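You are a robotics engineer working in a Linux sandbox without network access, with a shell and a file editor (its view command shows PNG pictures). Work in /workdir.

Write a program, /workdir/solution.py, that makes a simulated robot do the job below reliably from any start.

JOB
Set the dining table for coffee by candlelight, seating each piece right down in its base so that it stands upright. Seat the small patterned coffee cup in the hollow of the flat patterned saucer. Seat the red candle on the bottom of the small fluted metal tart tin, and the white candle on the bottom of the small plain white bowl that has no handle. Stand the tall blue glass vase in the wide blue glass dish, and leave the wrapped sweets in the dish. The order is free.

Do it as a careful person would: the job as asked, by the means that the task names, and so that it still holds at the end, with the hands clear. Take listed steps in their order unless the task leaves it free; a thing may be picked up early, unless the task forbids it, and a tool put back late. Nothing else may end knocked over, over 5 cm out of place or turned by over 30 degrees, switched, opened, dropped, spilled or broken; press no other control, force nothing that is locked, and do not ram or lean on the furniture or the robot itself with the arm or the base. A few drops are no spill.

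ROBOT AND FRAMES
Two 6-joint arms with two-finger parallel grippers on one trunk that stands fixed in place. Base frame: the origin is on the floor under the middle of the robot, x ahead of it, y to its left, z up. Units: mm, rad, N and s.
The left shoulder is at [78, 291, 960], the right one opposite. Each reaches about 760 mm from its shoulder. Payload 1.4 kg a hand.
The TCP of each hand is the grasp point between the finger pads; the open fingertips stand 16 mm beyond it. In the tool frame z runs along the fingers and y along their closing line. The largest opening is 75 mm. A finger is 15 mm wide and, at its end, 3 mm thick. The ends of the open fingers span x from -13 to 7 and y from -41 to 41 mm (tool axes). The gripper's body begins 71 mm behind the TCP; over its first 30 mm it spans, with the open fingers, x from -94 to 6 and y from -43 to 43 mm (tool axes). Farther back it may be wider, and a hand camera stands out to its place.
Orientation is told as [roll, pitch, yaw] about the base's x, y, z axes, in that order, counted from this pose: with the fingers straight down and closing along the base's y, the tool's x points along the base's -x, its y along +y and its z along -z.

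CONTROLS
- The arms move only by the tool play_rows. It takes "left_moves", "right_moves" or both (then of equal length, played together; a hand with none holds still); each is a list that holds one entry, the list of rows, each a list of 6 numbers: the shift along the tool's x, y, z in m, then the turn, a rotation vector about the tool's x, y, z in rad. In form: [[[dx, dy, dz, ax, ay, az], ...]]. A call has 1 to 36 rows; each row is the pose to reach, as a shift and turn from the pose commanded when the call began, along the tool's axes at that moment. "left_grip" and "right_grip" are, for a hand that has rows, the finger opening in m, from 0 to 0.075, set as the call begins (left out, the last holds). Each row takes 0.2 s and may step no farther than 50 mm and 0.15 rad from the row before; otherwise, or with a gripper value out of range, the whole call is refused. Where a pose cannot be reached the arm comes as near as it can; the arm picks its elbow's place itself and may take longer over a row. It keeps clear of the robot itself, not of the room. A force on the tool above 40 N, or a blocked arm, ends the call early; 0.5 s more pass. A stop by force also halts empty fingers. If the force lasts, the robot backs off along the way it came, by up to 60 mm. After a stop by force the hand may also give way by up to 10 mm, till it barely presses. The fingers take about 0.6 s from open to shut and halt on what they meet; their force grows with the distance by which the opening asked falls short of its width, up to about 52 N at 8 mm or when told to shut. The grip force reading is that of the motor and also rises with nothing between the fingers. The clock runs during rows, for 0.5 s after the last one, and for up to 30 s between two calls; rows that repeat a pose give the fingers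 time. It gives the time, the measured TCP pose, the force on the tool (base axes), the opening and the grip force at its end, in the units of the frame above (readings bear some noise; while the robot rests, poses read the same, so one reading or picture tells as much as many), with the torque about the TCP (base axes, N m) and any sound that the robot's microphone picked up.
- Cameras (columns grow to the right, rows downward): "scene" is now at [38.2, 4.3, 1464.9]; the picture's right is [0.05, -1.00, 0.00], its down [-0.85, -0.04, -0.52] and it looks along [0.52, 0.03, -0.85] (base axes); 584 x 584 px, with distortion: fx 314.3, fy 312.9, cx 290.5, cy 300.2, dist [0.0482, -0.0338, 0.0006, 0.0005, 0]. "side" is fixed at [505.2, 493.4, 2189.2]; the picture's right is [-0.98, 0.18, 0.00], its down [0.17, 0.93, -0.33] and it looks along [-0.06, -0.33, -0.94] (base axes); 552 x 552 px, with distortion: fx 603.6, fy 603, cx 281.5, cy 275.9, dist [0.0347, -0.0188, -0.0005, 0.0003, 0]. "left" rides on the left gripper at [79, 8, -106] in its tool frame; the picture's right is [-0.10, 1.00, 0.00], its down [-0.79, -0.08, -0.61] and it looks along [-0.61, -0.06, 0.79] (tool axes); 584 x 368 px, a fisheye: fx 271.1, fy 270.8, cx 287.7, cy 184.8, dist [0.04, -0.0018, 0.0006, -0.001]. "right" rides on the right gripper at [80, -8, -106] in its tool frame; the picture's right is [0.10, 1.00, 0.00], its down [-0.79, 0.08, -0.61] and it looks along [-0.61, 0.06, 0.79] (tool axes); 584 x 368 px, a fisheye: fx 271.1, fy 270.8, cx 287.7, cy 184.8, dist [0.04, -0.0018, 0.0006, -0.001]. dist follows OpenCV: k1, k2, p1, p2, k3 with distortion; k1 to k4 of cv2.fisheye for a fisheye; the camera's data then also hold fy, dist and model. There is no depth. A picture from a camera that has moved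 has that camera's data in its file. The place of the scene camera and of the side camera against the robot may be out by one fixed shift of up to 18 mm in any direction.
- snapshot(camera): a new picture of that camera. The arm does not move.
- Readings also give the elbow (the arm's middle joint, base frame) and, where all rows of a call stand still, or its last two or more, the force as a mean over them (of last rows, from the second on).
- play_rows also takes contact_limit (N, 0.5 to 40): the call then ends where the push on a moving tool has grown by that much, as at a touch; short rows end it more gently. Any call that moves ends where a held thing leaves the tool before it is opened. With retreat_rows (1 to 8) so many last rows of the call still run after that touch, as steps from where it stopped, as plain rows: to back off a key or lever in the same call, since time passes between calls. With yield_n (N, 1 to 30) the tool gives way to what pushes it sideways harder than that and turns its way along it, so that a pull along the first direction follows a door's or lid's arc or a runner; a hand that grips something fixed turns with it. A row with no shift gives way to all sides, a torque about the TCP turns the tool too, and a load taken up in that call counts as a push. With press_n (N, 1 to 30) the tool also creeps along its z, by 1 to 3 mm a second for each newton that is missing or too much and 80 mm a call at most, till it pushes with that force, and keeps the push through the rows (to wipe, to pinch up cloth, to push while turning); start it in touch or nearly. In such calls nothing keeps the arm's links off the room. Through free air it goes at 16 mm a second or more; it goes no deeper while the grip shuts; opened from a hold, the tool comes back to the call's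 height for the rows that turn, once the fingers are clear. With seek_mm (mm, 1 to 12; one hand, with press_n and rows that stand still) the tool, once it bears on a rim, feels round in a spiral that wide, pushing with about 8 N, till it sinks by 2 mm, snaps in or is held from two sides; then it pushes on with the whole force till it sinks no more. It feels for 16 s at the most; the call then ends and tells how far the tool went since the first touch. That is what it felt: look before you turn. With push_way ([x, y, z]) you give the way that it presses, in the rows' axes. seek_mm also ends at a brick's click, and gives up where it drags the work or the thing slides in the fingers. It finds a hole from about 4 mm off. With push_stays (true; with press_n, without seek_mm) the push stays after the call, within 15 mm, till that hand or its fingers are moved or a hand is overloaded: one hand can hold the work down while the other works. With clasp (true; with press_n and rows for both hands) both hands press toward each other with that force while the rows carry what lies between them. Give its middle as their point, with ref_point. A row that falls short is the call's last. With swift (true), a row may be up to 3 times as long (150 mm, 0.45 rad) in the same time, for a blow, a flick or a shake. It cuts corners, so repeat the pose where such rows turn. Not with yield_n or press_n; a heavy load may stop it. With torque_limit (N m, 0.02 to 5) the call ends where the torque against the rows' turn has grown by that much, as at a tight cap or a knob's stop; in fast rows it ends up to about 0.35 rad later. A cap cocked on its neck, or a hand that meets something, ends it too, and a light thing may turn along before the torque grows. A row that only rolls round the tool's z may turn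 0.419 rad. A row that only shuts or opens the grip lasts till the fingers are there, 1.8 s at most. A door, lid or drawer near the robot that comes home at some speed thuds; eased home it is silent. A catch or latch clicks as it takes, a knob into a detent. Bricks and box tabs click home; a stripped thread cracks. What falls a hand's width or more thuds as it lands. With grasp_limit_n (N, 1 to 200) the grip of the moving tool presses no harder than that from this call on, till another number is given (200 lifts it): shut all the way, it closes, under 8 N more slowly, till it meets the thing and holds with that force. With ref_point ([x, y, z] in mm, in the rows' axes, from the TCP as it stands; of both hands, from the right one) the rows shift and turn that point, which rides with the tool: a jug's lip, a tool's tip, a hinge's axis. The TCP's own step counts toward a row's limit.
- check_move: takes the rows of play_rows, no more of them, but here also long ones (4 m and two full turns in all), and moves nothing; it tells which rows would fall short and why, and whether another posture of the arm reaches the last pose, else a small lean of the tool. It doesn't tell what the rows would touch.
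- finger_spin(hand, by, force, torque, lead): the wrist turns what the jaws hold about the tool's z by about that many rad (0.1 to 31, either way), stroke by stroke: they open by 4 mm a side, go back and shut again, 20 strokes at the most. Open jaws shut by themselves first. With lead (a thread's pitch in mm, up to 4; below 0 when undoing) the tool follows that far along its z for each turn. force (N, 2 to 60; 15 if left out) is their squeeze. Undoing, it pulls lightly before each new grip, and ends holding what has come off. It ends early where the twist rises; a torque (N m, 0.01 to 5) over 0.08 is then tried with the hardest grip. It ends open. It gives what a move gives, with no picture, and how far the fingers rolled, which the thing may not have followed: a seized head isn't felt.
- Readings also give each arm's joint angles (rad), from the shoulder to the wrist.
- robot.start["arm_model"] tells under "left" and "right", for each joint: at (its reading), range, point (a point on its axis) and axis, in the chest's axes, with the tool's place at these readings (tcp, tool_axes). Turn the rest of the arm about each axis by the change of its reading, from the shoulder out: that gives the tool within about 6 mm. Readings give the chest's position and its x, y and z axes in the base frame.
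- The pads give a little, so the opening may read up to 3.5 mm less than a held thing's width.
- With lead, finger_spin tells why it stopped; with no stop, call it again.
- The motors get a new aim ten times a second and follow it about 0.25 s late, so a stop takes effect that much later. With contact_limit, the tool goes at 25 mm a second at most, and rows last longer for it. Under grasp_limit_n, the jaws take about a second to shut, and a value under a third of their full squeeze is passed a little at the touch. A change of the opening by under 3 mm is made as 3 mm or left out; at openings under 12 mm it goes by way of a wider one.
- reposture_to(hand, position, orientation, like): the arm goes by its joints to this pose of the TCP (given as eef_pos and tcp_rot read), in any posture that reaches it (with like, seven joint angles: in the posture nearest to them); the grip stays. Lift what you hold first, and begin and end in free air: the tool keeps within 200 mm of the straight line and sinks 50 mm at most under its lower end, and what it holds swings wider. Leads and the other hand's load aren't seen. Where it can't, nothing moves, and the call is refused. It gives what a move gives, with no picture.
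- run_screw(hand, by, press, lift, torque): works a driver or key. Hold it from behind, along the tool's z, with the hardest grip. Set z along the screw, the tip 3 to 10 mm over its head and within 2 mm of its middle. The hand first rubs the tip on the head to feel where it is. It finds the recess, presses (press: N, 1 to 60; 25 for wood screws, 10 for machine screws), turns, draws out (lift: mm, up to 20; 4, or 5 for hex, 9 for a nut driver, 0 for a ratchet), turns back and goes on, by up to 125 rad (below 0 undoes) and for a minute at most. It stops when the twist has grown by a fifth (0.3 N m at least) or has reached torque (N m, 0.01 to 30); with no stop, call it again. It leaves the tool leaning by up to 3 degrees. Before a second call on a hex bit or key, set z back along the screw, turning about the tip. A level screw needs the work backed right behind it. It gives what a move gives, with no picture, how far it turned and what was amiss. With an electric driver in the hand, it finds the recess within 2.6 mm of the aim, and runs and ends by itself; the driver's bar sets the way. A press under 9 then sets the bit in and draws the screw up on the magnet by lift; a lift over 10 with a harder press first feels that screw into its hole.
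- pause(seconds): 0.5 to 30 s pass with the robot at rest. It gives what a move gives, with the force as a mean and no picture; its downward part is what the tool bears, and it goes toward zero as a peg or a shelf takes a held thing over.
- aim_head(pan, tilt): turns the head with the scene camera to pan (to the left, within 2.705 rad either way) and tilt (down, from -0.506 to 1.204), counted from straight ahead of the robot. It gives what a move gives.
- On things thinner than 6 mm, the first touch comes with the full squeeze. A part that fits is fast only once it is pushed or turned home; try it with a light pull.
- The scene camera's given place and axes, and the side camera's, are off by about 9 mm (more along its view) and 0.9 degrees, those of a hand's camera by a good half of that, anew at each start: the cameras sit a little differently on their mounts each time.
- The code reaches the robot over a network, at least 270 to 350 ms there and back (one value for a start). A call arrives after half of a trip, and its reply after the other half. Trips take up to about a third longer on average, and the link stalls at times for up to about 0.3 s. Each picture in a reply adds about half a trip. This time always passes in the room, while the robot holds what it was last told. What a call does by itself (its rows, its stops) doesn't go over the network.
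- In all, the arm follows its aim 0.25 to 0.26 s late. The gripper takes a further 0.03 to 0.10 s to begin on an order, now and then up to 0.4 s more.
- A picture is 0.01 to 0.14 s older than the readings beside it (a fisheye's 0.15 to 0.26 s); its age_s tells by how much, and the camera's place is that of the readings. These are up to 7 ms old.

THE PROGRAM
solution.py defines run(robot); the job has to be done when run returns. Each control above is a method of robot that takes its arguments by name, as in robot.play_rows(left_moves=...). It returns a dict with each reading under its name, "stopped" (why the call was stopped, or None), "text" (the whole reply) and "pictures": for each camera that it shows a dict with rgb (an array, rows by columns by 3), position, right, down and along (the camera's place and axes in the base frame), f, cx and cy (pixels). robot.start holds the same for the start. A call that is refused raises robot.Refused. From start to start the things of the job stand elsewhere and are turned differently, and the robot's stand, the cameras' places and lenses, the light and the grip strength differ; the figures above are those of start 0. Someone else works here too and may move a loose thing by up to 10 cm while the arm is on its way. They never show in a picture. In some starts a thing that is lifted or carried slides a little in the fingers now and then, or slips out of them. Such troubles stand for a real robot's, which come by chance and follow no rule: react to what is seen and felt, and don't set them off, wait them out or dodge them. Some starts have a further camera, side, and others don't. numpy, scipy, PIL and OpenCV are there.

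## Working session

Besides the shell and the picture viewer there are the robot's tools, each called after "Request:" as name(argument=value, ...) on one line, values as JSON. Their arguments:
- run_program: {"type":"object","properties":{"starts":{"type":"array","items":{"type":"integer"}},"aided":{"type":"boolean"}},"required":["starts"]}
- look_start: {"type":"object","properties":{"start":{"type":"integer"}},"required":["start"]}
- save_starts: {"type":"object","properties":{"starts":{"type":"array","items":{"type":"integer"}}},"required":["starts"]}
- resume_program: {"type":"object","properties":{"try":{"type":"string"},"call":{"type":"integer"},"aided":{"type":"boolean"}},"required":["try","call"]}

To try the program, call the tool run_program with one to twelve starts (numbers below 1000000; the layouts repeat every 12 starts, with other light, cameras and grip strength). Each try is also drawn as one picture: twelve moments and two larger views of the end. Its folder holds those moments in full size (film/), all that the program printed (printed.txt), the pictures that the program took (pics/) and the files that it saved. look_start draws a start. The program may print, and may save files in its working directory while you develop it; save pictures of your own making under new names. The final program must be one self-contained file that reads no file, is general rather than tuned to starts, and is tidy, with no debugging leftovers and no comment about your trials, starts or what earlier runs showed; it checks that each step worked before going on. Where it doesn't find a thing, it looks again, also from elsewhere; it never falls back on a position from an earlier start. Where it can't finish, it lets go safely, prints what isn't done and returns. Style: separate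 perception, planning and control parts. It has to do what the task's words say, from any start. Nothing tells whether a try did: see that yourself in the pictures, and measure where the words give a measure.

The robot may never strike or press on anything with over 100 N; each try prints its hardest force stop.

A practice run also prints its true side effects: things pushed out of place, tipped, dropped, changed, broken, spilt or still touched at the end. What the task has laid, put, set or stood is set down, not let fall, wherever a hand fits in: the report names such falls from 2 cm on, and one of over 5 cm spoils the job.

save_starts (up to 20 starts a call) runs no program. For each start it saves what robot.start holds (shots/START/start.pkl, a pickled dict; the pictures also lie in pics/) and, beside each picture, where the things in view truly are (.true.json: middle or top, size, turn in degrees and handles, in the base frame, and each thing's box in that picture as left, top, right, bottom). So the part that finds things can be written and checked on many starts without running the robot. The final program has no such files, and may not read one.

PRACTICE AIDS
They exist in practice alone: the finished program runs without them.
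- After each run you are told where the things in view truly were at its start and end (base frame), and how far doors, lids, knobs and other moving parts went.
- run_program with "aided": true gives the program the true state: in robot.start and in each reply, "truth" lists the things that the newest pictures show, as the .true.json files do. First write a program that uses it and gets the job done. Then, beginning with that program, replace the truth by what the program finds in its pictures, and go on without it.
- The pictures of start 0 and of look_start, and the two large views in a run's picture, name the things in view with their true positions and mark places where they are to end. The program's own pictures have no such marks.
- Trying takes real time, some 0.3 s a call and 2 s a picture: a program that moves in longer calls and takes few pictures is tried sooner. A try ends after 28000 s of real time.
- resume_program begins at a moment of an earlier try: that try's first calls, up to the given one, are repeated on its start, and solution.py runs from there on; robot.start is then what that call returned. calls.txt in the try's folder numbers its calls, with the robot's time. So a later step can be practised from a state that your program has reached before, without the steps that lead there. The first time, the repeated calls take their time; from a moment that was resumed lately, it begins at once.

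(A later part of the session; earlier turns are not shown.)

```bash
cd /workdir; ls runs/002_start4 runs/002_start4/pics | head -30; head -c 7000 runs/002_start4/printed.txt | tail -c 4500; head -20 runs/002_start4/calls.txt; cat > dev/mont.py <<'E'
import sys,pickle,numpy as np,cv2
def load(d): return pickle.load(open(f'/workdir/runs/{d}/log.pkl','rb'))
def mont(ims,cols,path,labels=None,scale=1):
    h=max(i.shape[0] for i in ims); w=max(i.shape[1] for i in ims)
    rows=-(-len(ims)//cols); W=np.zeros((rows*h,cols*w,3),np.uint8)
    for k,i in enumerate(ims):
        i=np.ascontiguousarray(i).copy()
        if i.ndim==2: i=np.dstack([i]*3)
        if labels: cv2.putText(i,labels[k],(4,14),0,.45,(0,255,0),1)
        W[k//cols*h:k//cols*h+i.shape[0],k%cols*w:k%cols*w+i.shape[1]]=i
    if scale!=1: W=cv2.resize(W,None,fx=scale,fy=scale,interpolation=cv2.INTER_AREA if scale<1 else cv2.INTER_CUBIC)
    cv2.imwrite(path,W[...,::-1])
E
cd dev; python3 - <<'E'
from mont import *
L=load('002_start4')
print([(n,round(k.get('real',0),1)) for n,k,r,t in L[:20]])
P=[(t,r['pictures']['right']['rgb']) for n,k,r,t in L[1:] if 'right' in r.get('pictures',{}) and ':' in t]
mont([p[1][::-1,::-1] for p in P],3,'../view/m.png',[p[0] for p in P])
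E
```

```text
runs/002_start4:
calls.txt
film
film.png
log.pkl
pics
printed.txt
solution.py

runs/002_start4/pics:
000_left.json
000_left.png
000_right.json
000_right.png
000_scene.json
000_scene.png
000_side.json
000_side.png
006_scene.json
006_scene.png
007_side.json
007_side.png
009_right.json
009_right.png
012_right.json
012_right.png
014_right.json
014_right.png
017_right.json
017_right.png
.007, -0.194, -0.689]
right_contact_force: [-0.4, 1.1, -0.3]
right_wrist_torque: [-0.07, 0.03, -0.03]
right_width: 74.9
right_grip_force: 0.0
right_joint angles: [-0.768, -0.059, 0.0, 1.665, 1.34, 1.562, -0.077]
right_elbow: [62.8, -303.0, 1223.9]
right joints allow a turn about the tool's z of: [2.269, -2.094]
chest position: [0.1, 0.1, 960.0]
chest axes: [[1.0, 0.0, 0.0], [0.0, 1.0, 0.0], [0.0, 0.0, 1.0]]
head pan, tilt: [0.099, 0.864]
time_s: 8.7
left_eef_pos: [237.0, 478.7, 1028.5]
left_tcp_rot: [0.005, -0.192, 0.703]
left_contact_force: [-1.0, -1.2, -1.1]
left_wrist_torque: [-0.02, 0.03, 0.03]
left_width: 74.9
left_grip_force: 0.0
left_joint angles: [-0.784, -0.07, 0.0, 1.684, 1.335, 1.56, -0.079]
left_elbow: [61.1, 301.0, 1222.9]
right_eef_pos: [241.6, -478.5, 1030.2]
right_tcp_rot: [-0.007, -0.194, -0.691]
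right_contact_force: [1.9, -0.8, 1.5]
right_wrist_torque: [-0.05, 0.04, 0.03]
right_width: 74.9
right_grip_force: 0.0
right_joint angles: [-0.768, -0.059, 0.0, 1.667, 1.34, 1.564, -0.077]
right_elbow: [62.8, -303.0, 1223.9]
chest position: [0.1, 0.1, 960.0]
chest axes: [[1.0, 0.0, 0.0], [0.0, 1.0, 0.0], [0.0, 0.0, 1.0]]
head pan, tilt: [0.0, 0.902] []
taken
{'white': [549.0, -409.0, 839.0], 'coffee cup': [441.0, -11.0, 843.0], 'red': [505.0, 509.0, 839.0], 'blue glass vase': [636.0, 512.0, 931.0], 'coffee saucer': [506.0, -237.0, 825.0], 'tart tin': [463.0, 326.0, 830.0], 'book': [700.0, -475.0, 826.0], 'wrapped sweet': [684.0, 171.0, 829.0], 'prayer beads': [752.0, -360.0, 821.0]}
grip75 right t11.7 cmd [ 240. -480. 1030.] err [1.5 1.5 0.2] [-0.1  0.5  0.4] F [1.4, -0.4, 0.7] w 74.9 0.1 None []
grip50 right t14.4 cmd [ 240. -480. 1030.] err [1.6 1.7 0.2] [-0.1  0.5  0.3] F [1.8, -0.6, 1.2] w 50.2 0.1 None []
grip25 right t17.0 cmd [ 240. -480. 1030.] err [1.5 1.5 0.2] [-0.1  0.5  0.3] F [0.8, -0.2, 0.8] w 25.1 0.1 None []
grip0 right t19.7 cmd [ 240. -480. 1030.] err [1.4 1.5 0.2] [-0.1  0.5  0.3] F [1.6, -0.7, 1.1] w 0.0 44.3 None []
grip75 right t22.5 cmd [ 240. -480. 1030.] err [1.3 1.5 0.2] [0.  0.4 0.1] F [2.0, -0.3, 1.6] w 74.9 0.1 None []
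coffee cup:0 right t26.9 cmd [ 393.2  -47.3 1000. ] err [-2.5 -2.3  0.5] [ 0.1 -0.3 -0.7] F [-5.0, -5.0, -3.4] w 74.9 0.0 None []
coffee cup:1 right t28.9 cmd [425.1 -23.1 960. ] err [0.6 1.  4.2] [ 0.3 -0.3 -0.4] F [2.3, 2.3, 2.3] w 74.9 0.1 None []
coffee cup:2 right t30.9 cmd [441. -11. 915.] err [-0.3  0.1  5.2] [ 0.2 -0.3 -0.1] F [-5.7, -4.9, -2.4] w 74.9 0.0 None []
up right t33.5 cmd [393.2 -47.3 990. ] err [ 2.9  2.3 -1.4] [ 0.2 -0.3  0.1] F [2.3, 2.7, 2.0] w 74.9 0.1 None []
coffee saucer:0 right t35.9 cmd [ 446.6 -245.4  963. ] err [-0.5  0.9  1.4] [-0.1 -0.2 -0.3] F [-4.6, -0.7, -1.2] w 74.9 0.1 None []
coffee saucer:1 right t37.9 cmd [ 486.2 -239.8  923. ] err [1.3 1.2 5. ] [ 0.1 -0.7 -0.1] F [-0.7, -0.3, 0.7] w 74.9 0.0 None []
coffee saucer:2 right t40.0 cmd [ 506. -237.  878.] err [1.8 1.8 4.1] [-0.1 -0.4 -0.1] F [-6.4, -0.4, -1.0] w 74.9 0.1 None []
up right t42.9 cmd [ 446.6 -245.4  990. ] err [ 1.1  1.  -8.2] [-0.2  0.9  0.1] F [-0.5, 0.8, -0.7] w 74.9 0.0 None []
white:0 right t45.0 cmd [ 490.4 -395.9  991. ] err [-1.5  0.1  3.9] [-0.2  0.3 -0. ] F [-2.4, 0.8, -1.2] w 74.9 0.1 None []
white:1 right t47.0 cmd [ 529.5 -404.6  951. ] err [-0.5  0.6  6.9] [-0.4 -0.5  0. ] F [-0.9, 0.6, 0.5] w 74.9 0.0 None []
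white:2 right t48.9 cmd [ 549. -409.  906.] err [-0.2  1.   3.3] [-0.3 -0.2  0.1] F [-7.2, 1.6, -1.2] w 74.9 0.0 None []
up right t51.6 cmd [ 490.4 -395.9  990. ] err [ 3.1 -0.5 -2.6] [-0.2  0.1  0. ] F [3.5, -0.4, 0.7] w 74.9 0.0 None []
grounds cup:0 right t53.2 cmd [ 678. -185.  983.] err [-126.9 -137.7   -7.3] [  0.1   3.6 -14.9] F [6.3, -0.9, 0.5] w 74.9 0.0 None []
grounds cup:1 right t55.4 cmd [ 717.3 -177.7  943. ] err [-123.  -147.1    7.3] [  0.4  -0.1 -15. ] F [-7.4, 0.6, -2.4] w 74.9 0.1 None []
grounds cup:2 right t57.6 cmd [ 737. -174.  898.] err [-124.3 -152.4   -0.3] [  0.2   2.  -15.2] F [7.4, -1.9, -0.8] w 74.9 0.1 None []
up right t60.7 cmd [ 678. -185.  990.] err [-123.9 -137.8   -3.5] [  0.1   2.2 -15.1] F [0.5, -0.2, -1.5] w 74.9 0.2 None []
park right t65.1 cmd [ 240 -480 1030] err [-183.1  -12.7   11. ] [ -0.1   1.  -14.8] F [1.8, 4.1, -5.0] w 74.9 0.1 None []
grip75 left t67.0 cmd [ 240.  480. 1030.] err [-2.2  0.1 -0.9] [-0.   0.3  0.3] F [-0.5, -0.5, -0.4] w 74.9 0.0 None []
grip50 left t69.6 cmd [ 240.  480. 1030.] err [-2.   0.  -0.9] [-0.1  0.3  0.1] F [0.6, -0.5, -0.3] w 50.2 0.1 None []
grip25 left t72.2 cmd [ 240.1 3.0 s play_rows
2 5.1 s play_rows
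3 7.3 s play_rows
4 8.7 s aim_head
5 9.1 s snapshot
6 9.6 s snapshot
7 11.7 s play_rows
8 12.1 s snapshot
9 14.4 s play_rows
10 14.8 s snapshot
11 17.0 s play_rows
12 17.3 s snapshot
13 19.7 s play_rows
14 20.0 s snapshot
15 22.5 s play_rows
16 22.9 s snapshot
17 26.9 s play_rows
18 27.2 s snapshot
19 28.9 s play_rows
20 29.2 s snapshot
[('start', 0), ('play_rows', 4.4), ('play_rows', 2.8), ('play_rows', 4.7), ('aim_head', 1.9), ('snapshot', 2.0), ('snapshot', 1.8), ('play_rows', 2.9), ('snapshot', 2.8), ('play_rows', 2.7), ('snapshot', 2.9), ('play_rows', 2.6), ('snapshot', 2.1), ('play_rows', 2.8), ('snapshot', 3.0), ('play_rows', 2.8), ('snapshot', 2.1), ('play_rows', 5.4), ('snapshot', 2.8), ('play_rows', 2.3)]
```

View /workdir/view/m.png

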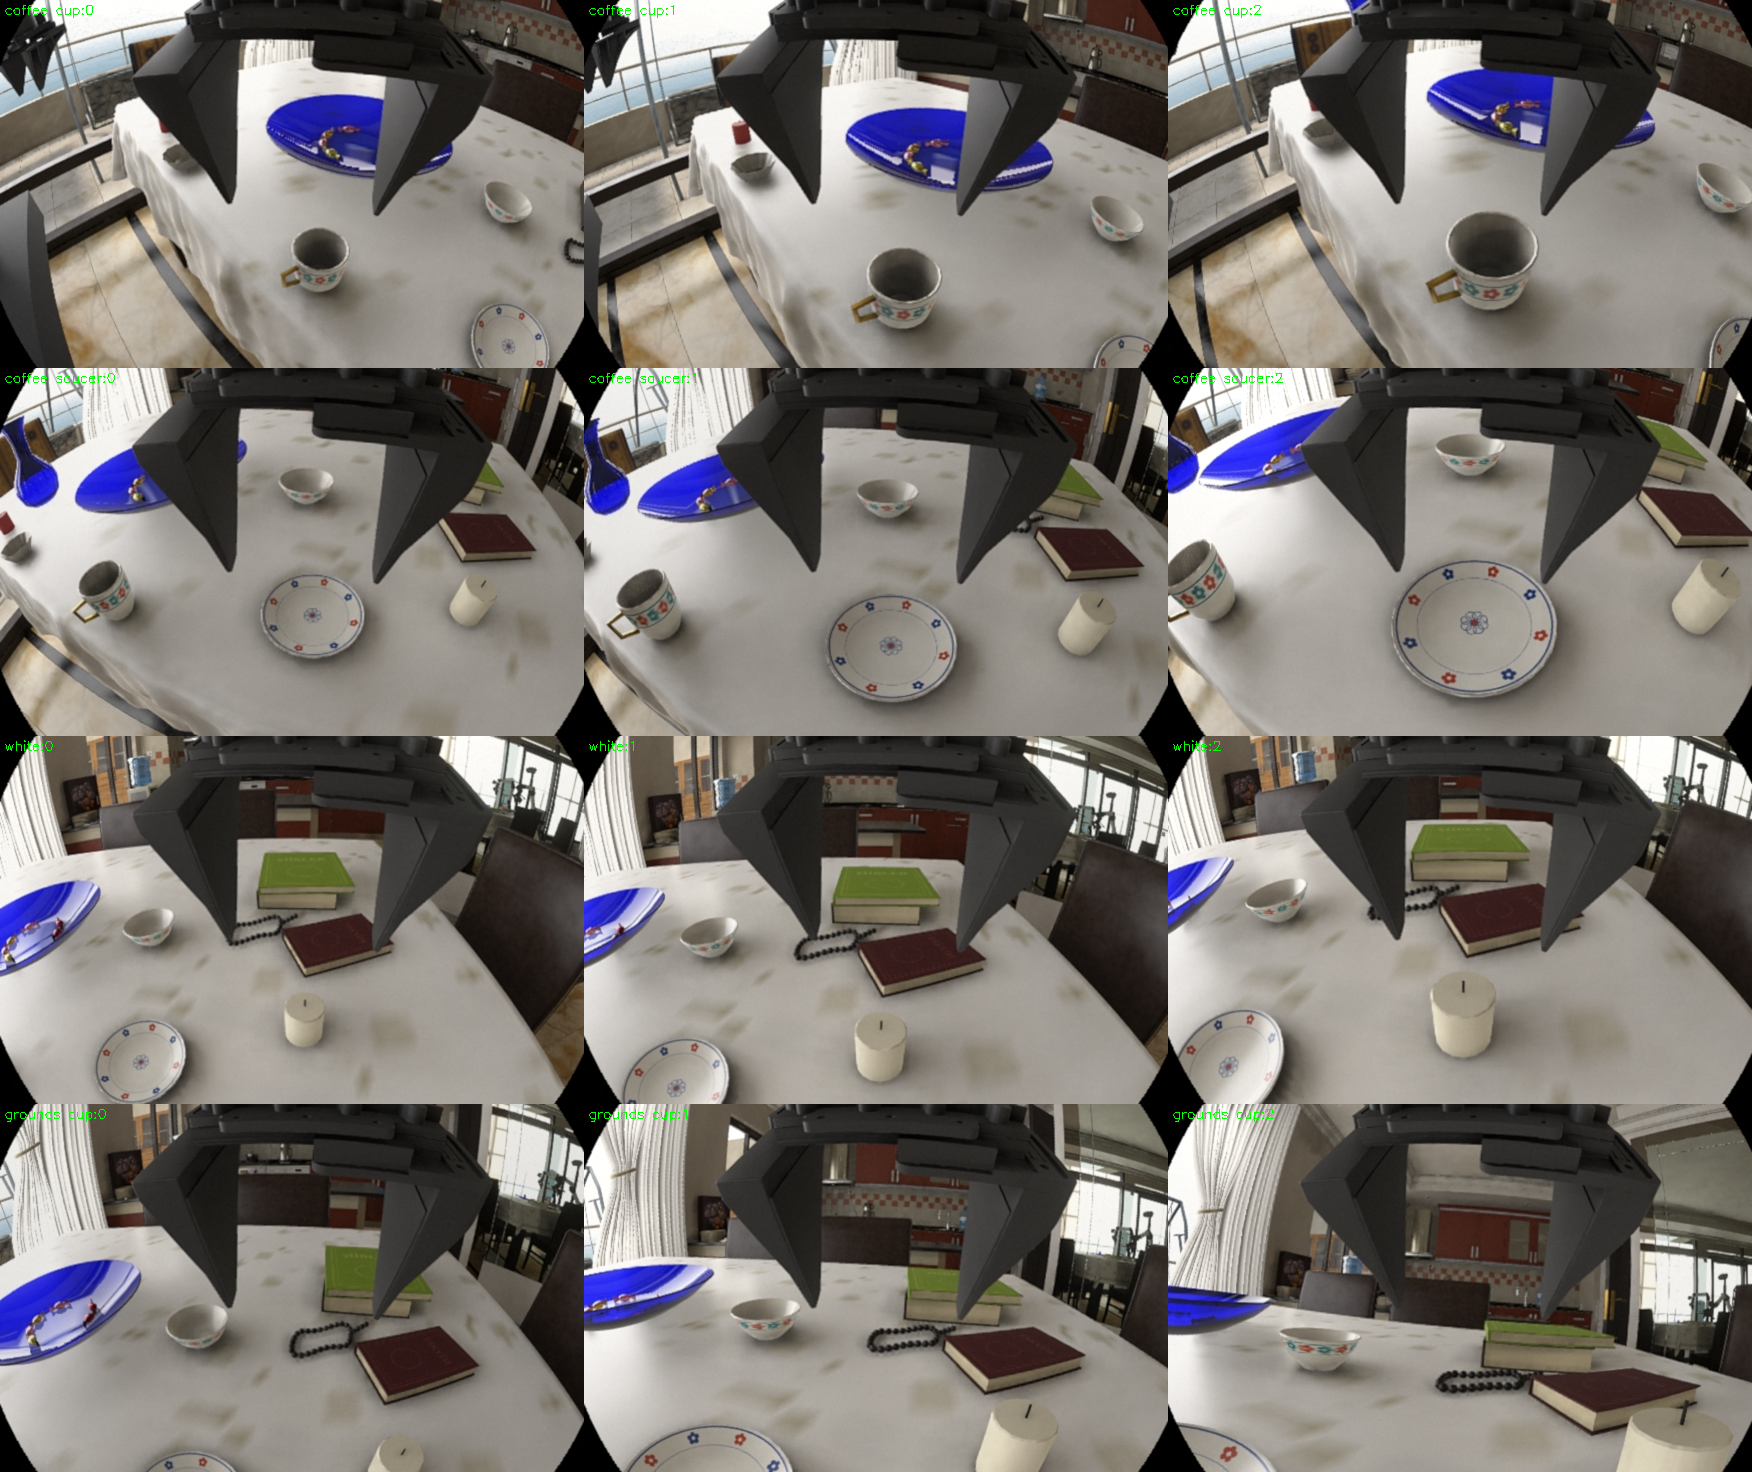

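```bash
cd /workdir/dev; python3 - <<'E'
from mont import *
L=load('002_start4')
for n,k,r,t in L:
    if t=='grounds cup:0' and n=='play_rows':
        print(r['text'][:900]); print({a:b for a,b in r.items() if a not in('text','truth','pictures')}.keys())
L=load('002_start0')
P=[(t,r['pictures']['left']['rgb']) for n,k,r,t in L[1:] if 'left' in r.get('pictures',{}) and ':' in t]
mont([p[1][::-1,::-1] for p in P],3,'../view/m.png',[p[0] for p in P])
print([ (t,r['truth'][:2]) for n,k,r,t in L[1:] if 'left' in r.get('pictures',{}) and ':' in t][2])
E
```

```text
time_s: 53.2
left_eef_pos: [237.6, 480.0, 1029.0]
left_tcp_rot: [0.005, -0.196, 0.705]
left_contact_force: [1.3, -1.5, -0.6]
left_wrist_torque: [-0.01, 0.11, -0.01]
left_width: 74.9
left_grip_force: 0.0
left_joint angles: [-0.785, -0.068, 0.0, 1.681, 1.335, 1.56, -0.079]
left_elbow: [61.1, 301.0, 1222.9]
right_eef_pos: [551.1, -322.7, 975.7]
right_tcp_rot: [0.005, -0.287, -0.077]
right_contact_force: [6.3, -0.9, 0.5]
right_wrist_torque: [0.06, 0.11, 0.05]
right_width: 74.9
right_grip_force: 0.0
right_joint angles: [-0.047, 0.998, 0.0, 0.335, 1.522, 1.574, 0.028]
right_elbow: [302.1, -311.1, 1102.8]
right hand out of reach, approached as far as the arm can: row 4 (row 4: joint 4 at its end (1 is at the shoulder); short by 27.0 mm and 0.035 rad)
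right joints allow a turn about the tool's z of: [2.094, -2.094]
chest position: [0.1, 0.1, 960.0]
chest axes: [[1.0, 0.0, 0.0], [0.0, 1.0, 0.0], 
dict_keys(['stopped', 'time_s', 'left_eef_pos', 'left_tcp_rot', 'left_contact_force', 'left_wrist_torque', 'left_width', 'left_grip_force', 'left_joint angles', 'left_elbow', 'right_eef_pos', 'right_tcp_rot', 'right_contact_force', 'right_wrist_torque', 'right_width', 'right_grip_force', 'right_joint angles', 'right_elbow', 'right hand out of reach, approached as far as the arm can', "right joints allow a turn about the tool's z of", 'chest position', 'chest axes', 'head pan, tilt'])
('tart tin:2', [{'name': 'votive candle', 'centre': [518.0, -375.0, 839.0], 'size': [40.0, 40.0, 45.0], 'yaw': 74.0, 'tilt': 0, 'foot_top_z': [816.0, 861.0]}, {'name': 'grounds cup', 'top': [627.0, -339.0, 825.0], 'size': [41.0, 41.0], 'yaw': 157.0}])
```

View /workdir/view/m.png

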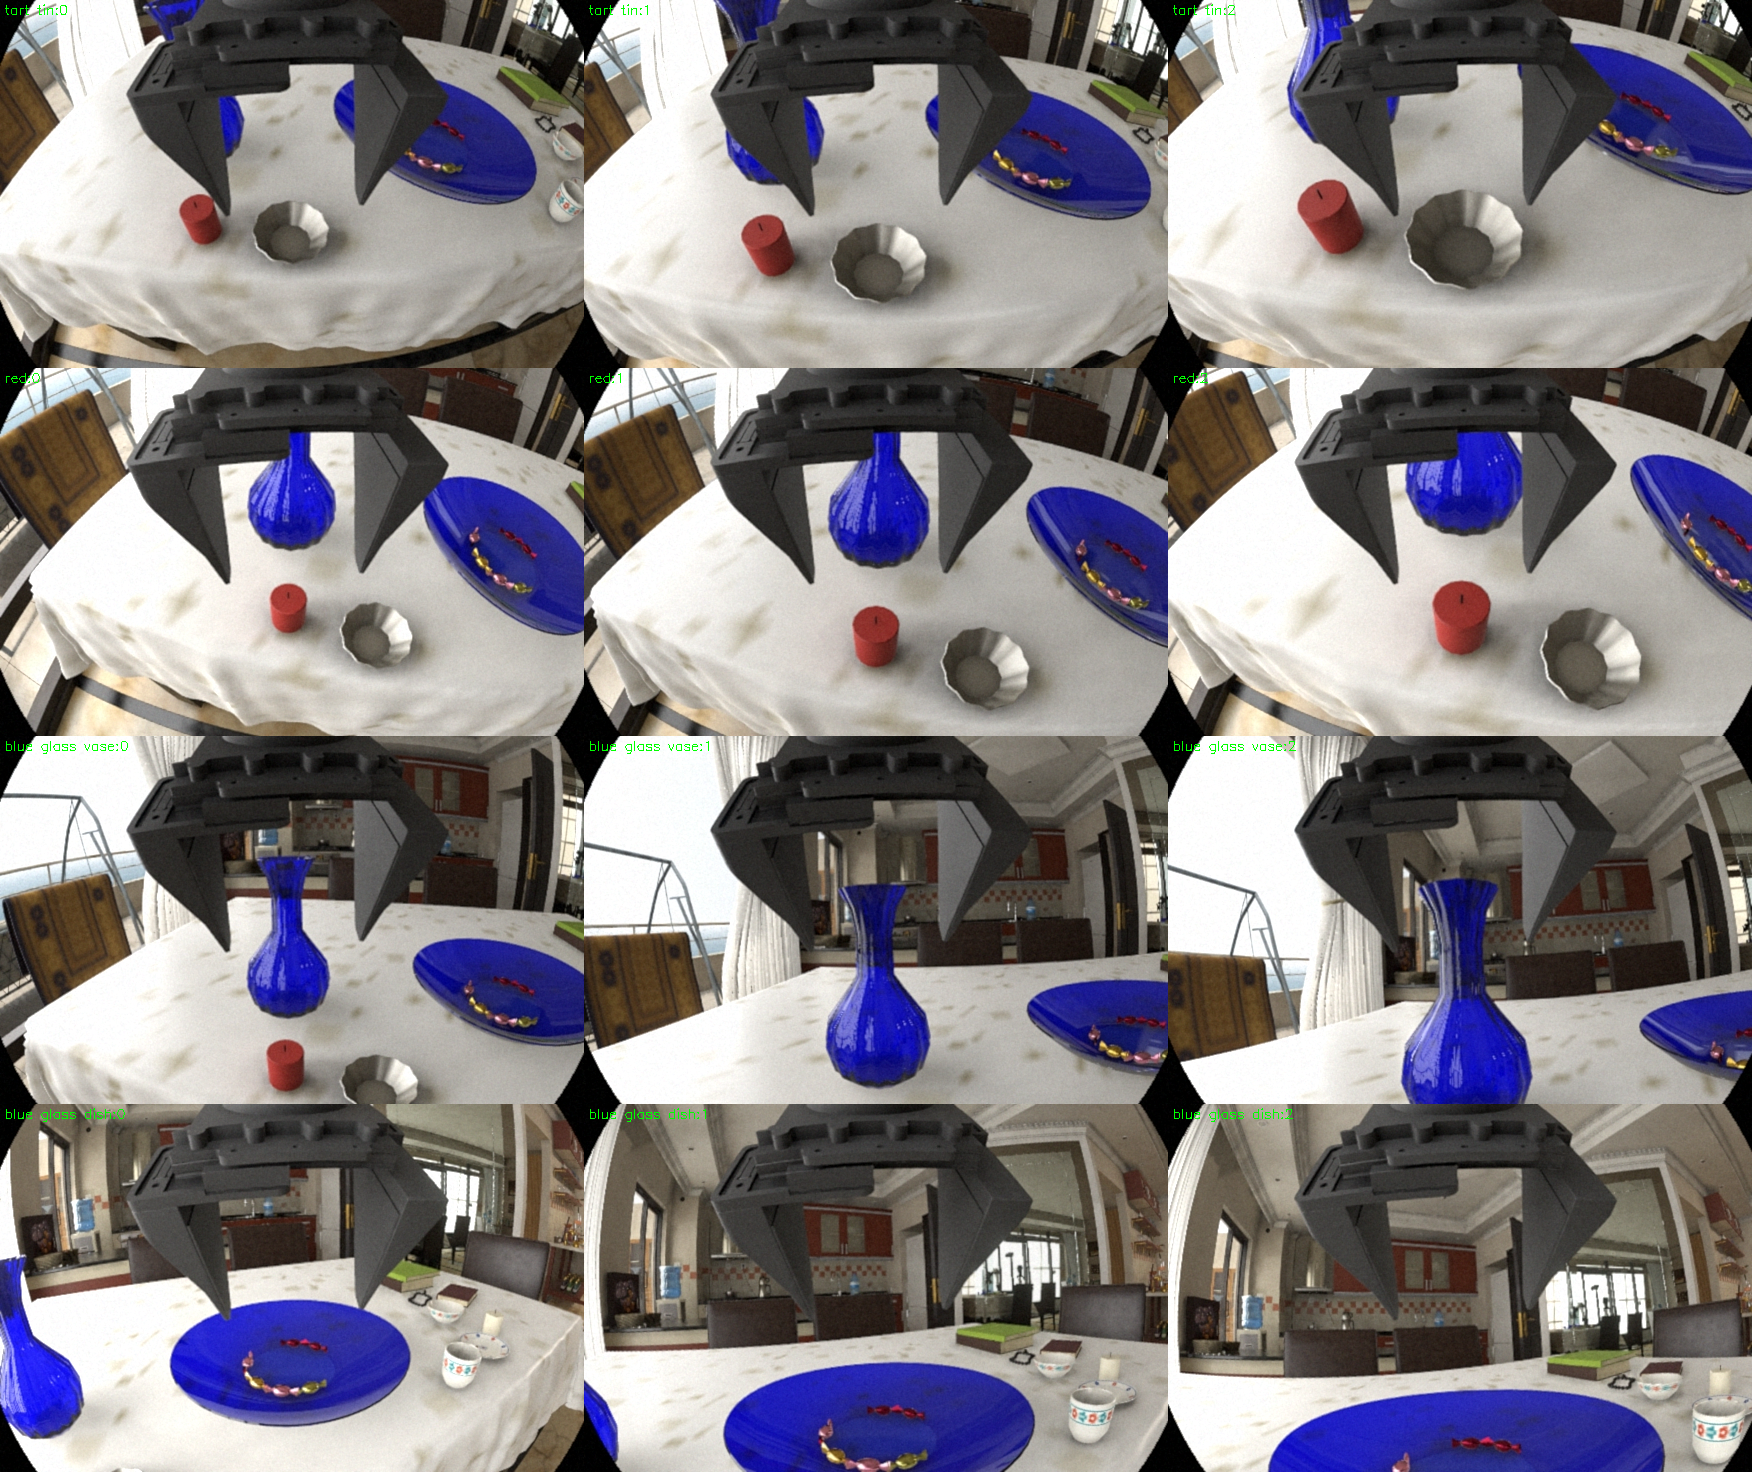

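```bash
cd /workdir/dev; python3 - <<'E'
from mont import *
def get(L,t,c): return [r['pictures'][c]['rgb'][::-1,::-1] for n,k,r,tt in L[1:] if tt==t and c in r.get('pictures',{})][0]
A=load('002_start0');B=load('002_start4')
def crop(i,x,y,s=75): return cv2.resize(np.ascontiguousarray(np.pad(i,((s,s),(s,s),(0,0)))[y:y+2*s,x:x+2*s]),(520,520),interpolation=cv2.INTER_CUBIC)
ims=[crop(get(B,'coffee cup:2','right'),315,262),crop(get(B,'coffee saucer:2','right'),306,262,90),crop(get(B,'white:2','right'),295,275,60),
 crop(get(A,'grounds cup:1','right'),300,270,70),crop(get(A,'grounds cup:2','right'),300,260,90),crop(get(A,'tart tin:2','left'),297,240,70)]
mont(ims,3,'../view/m.png')
E
```

```text
(no output)
```

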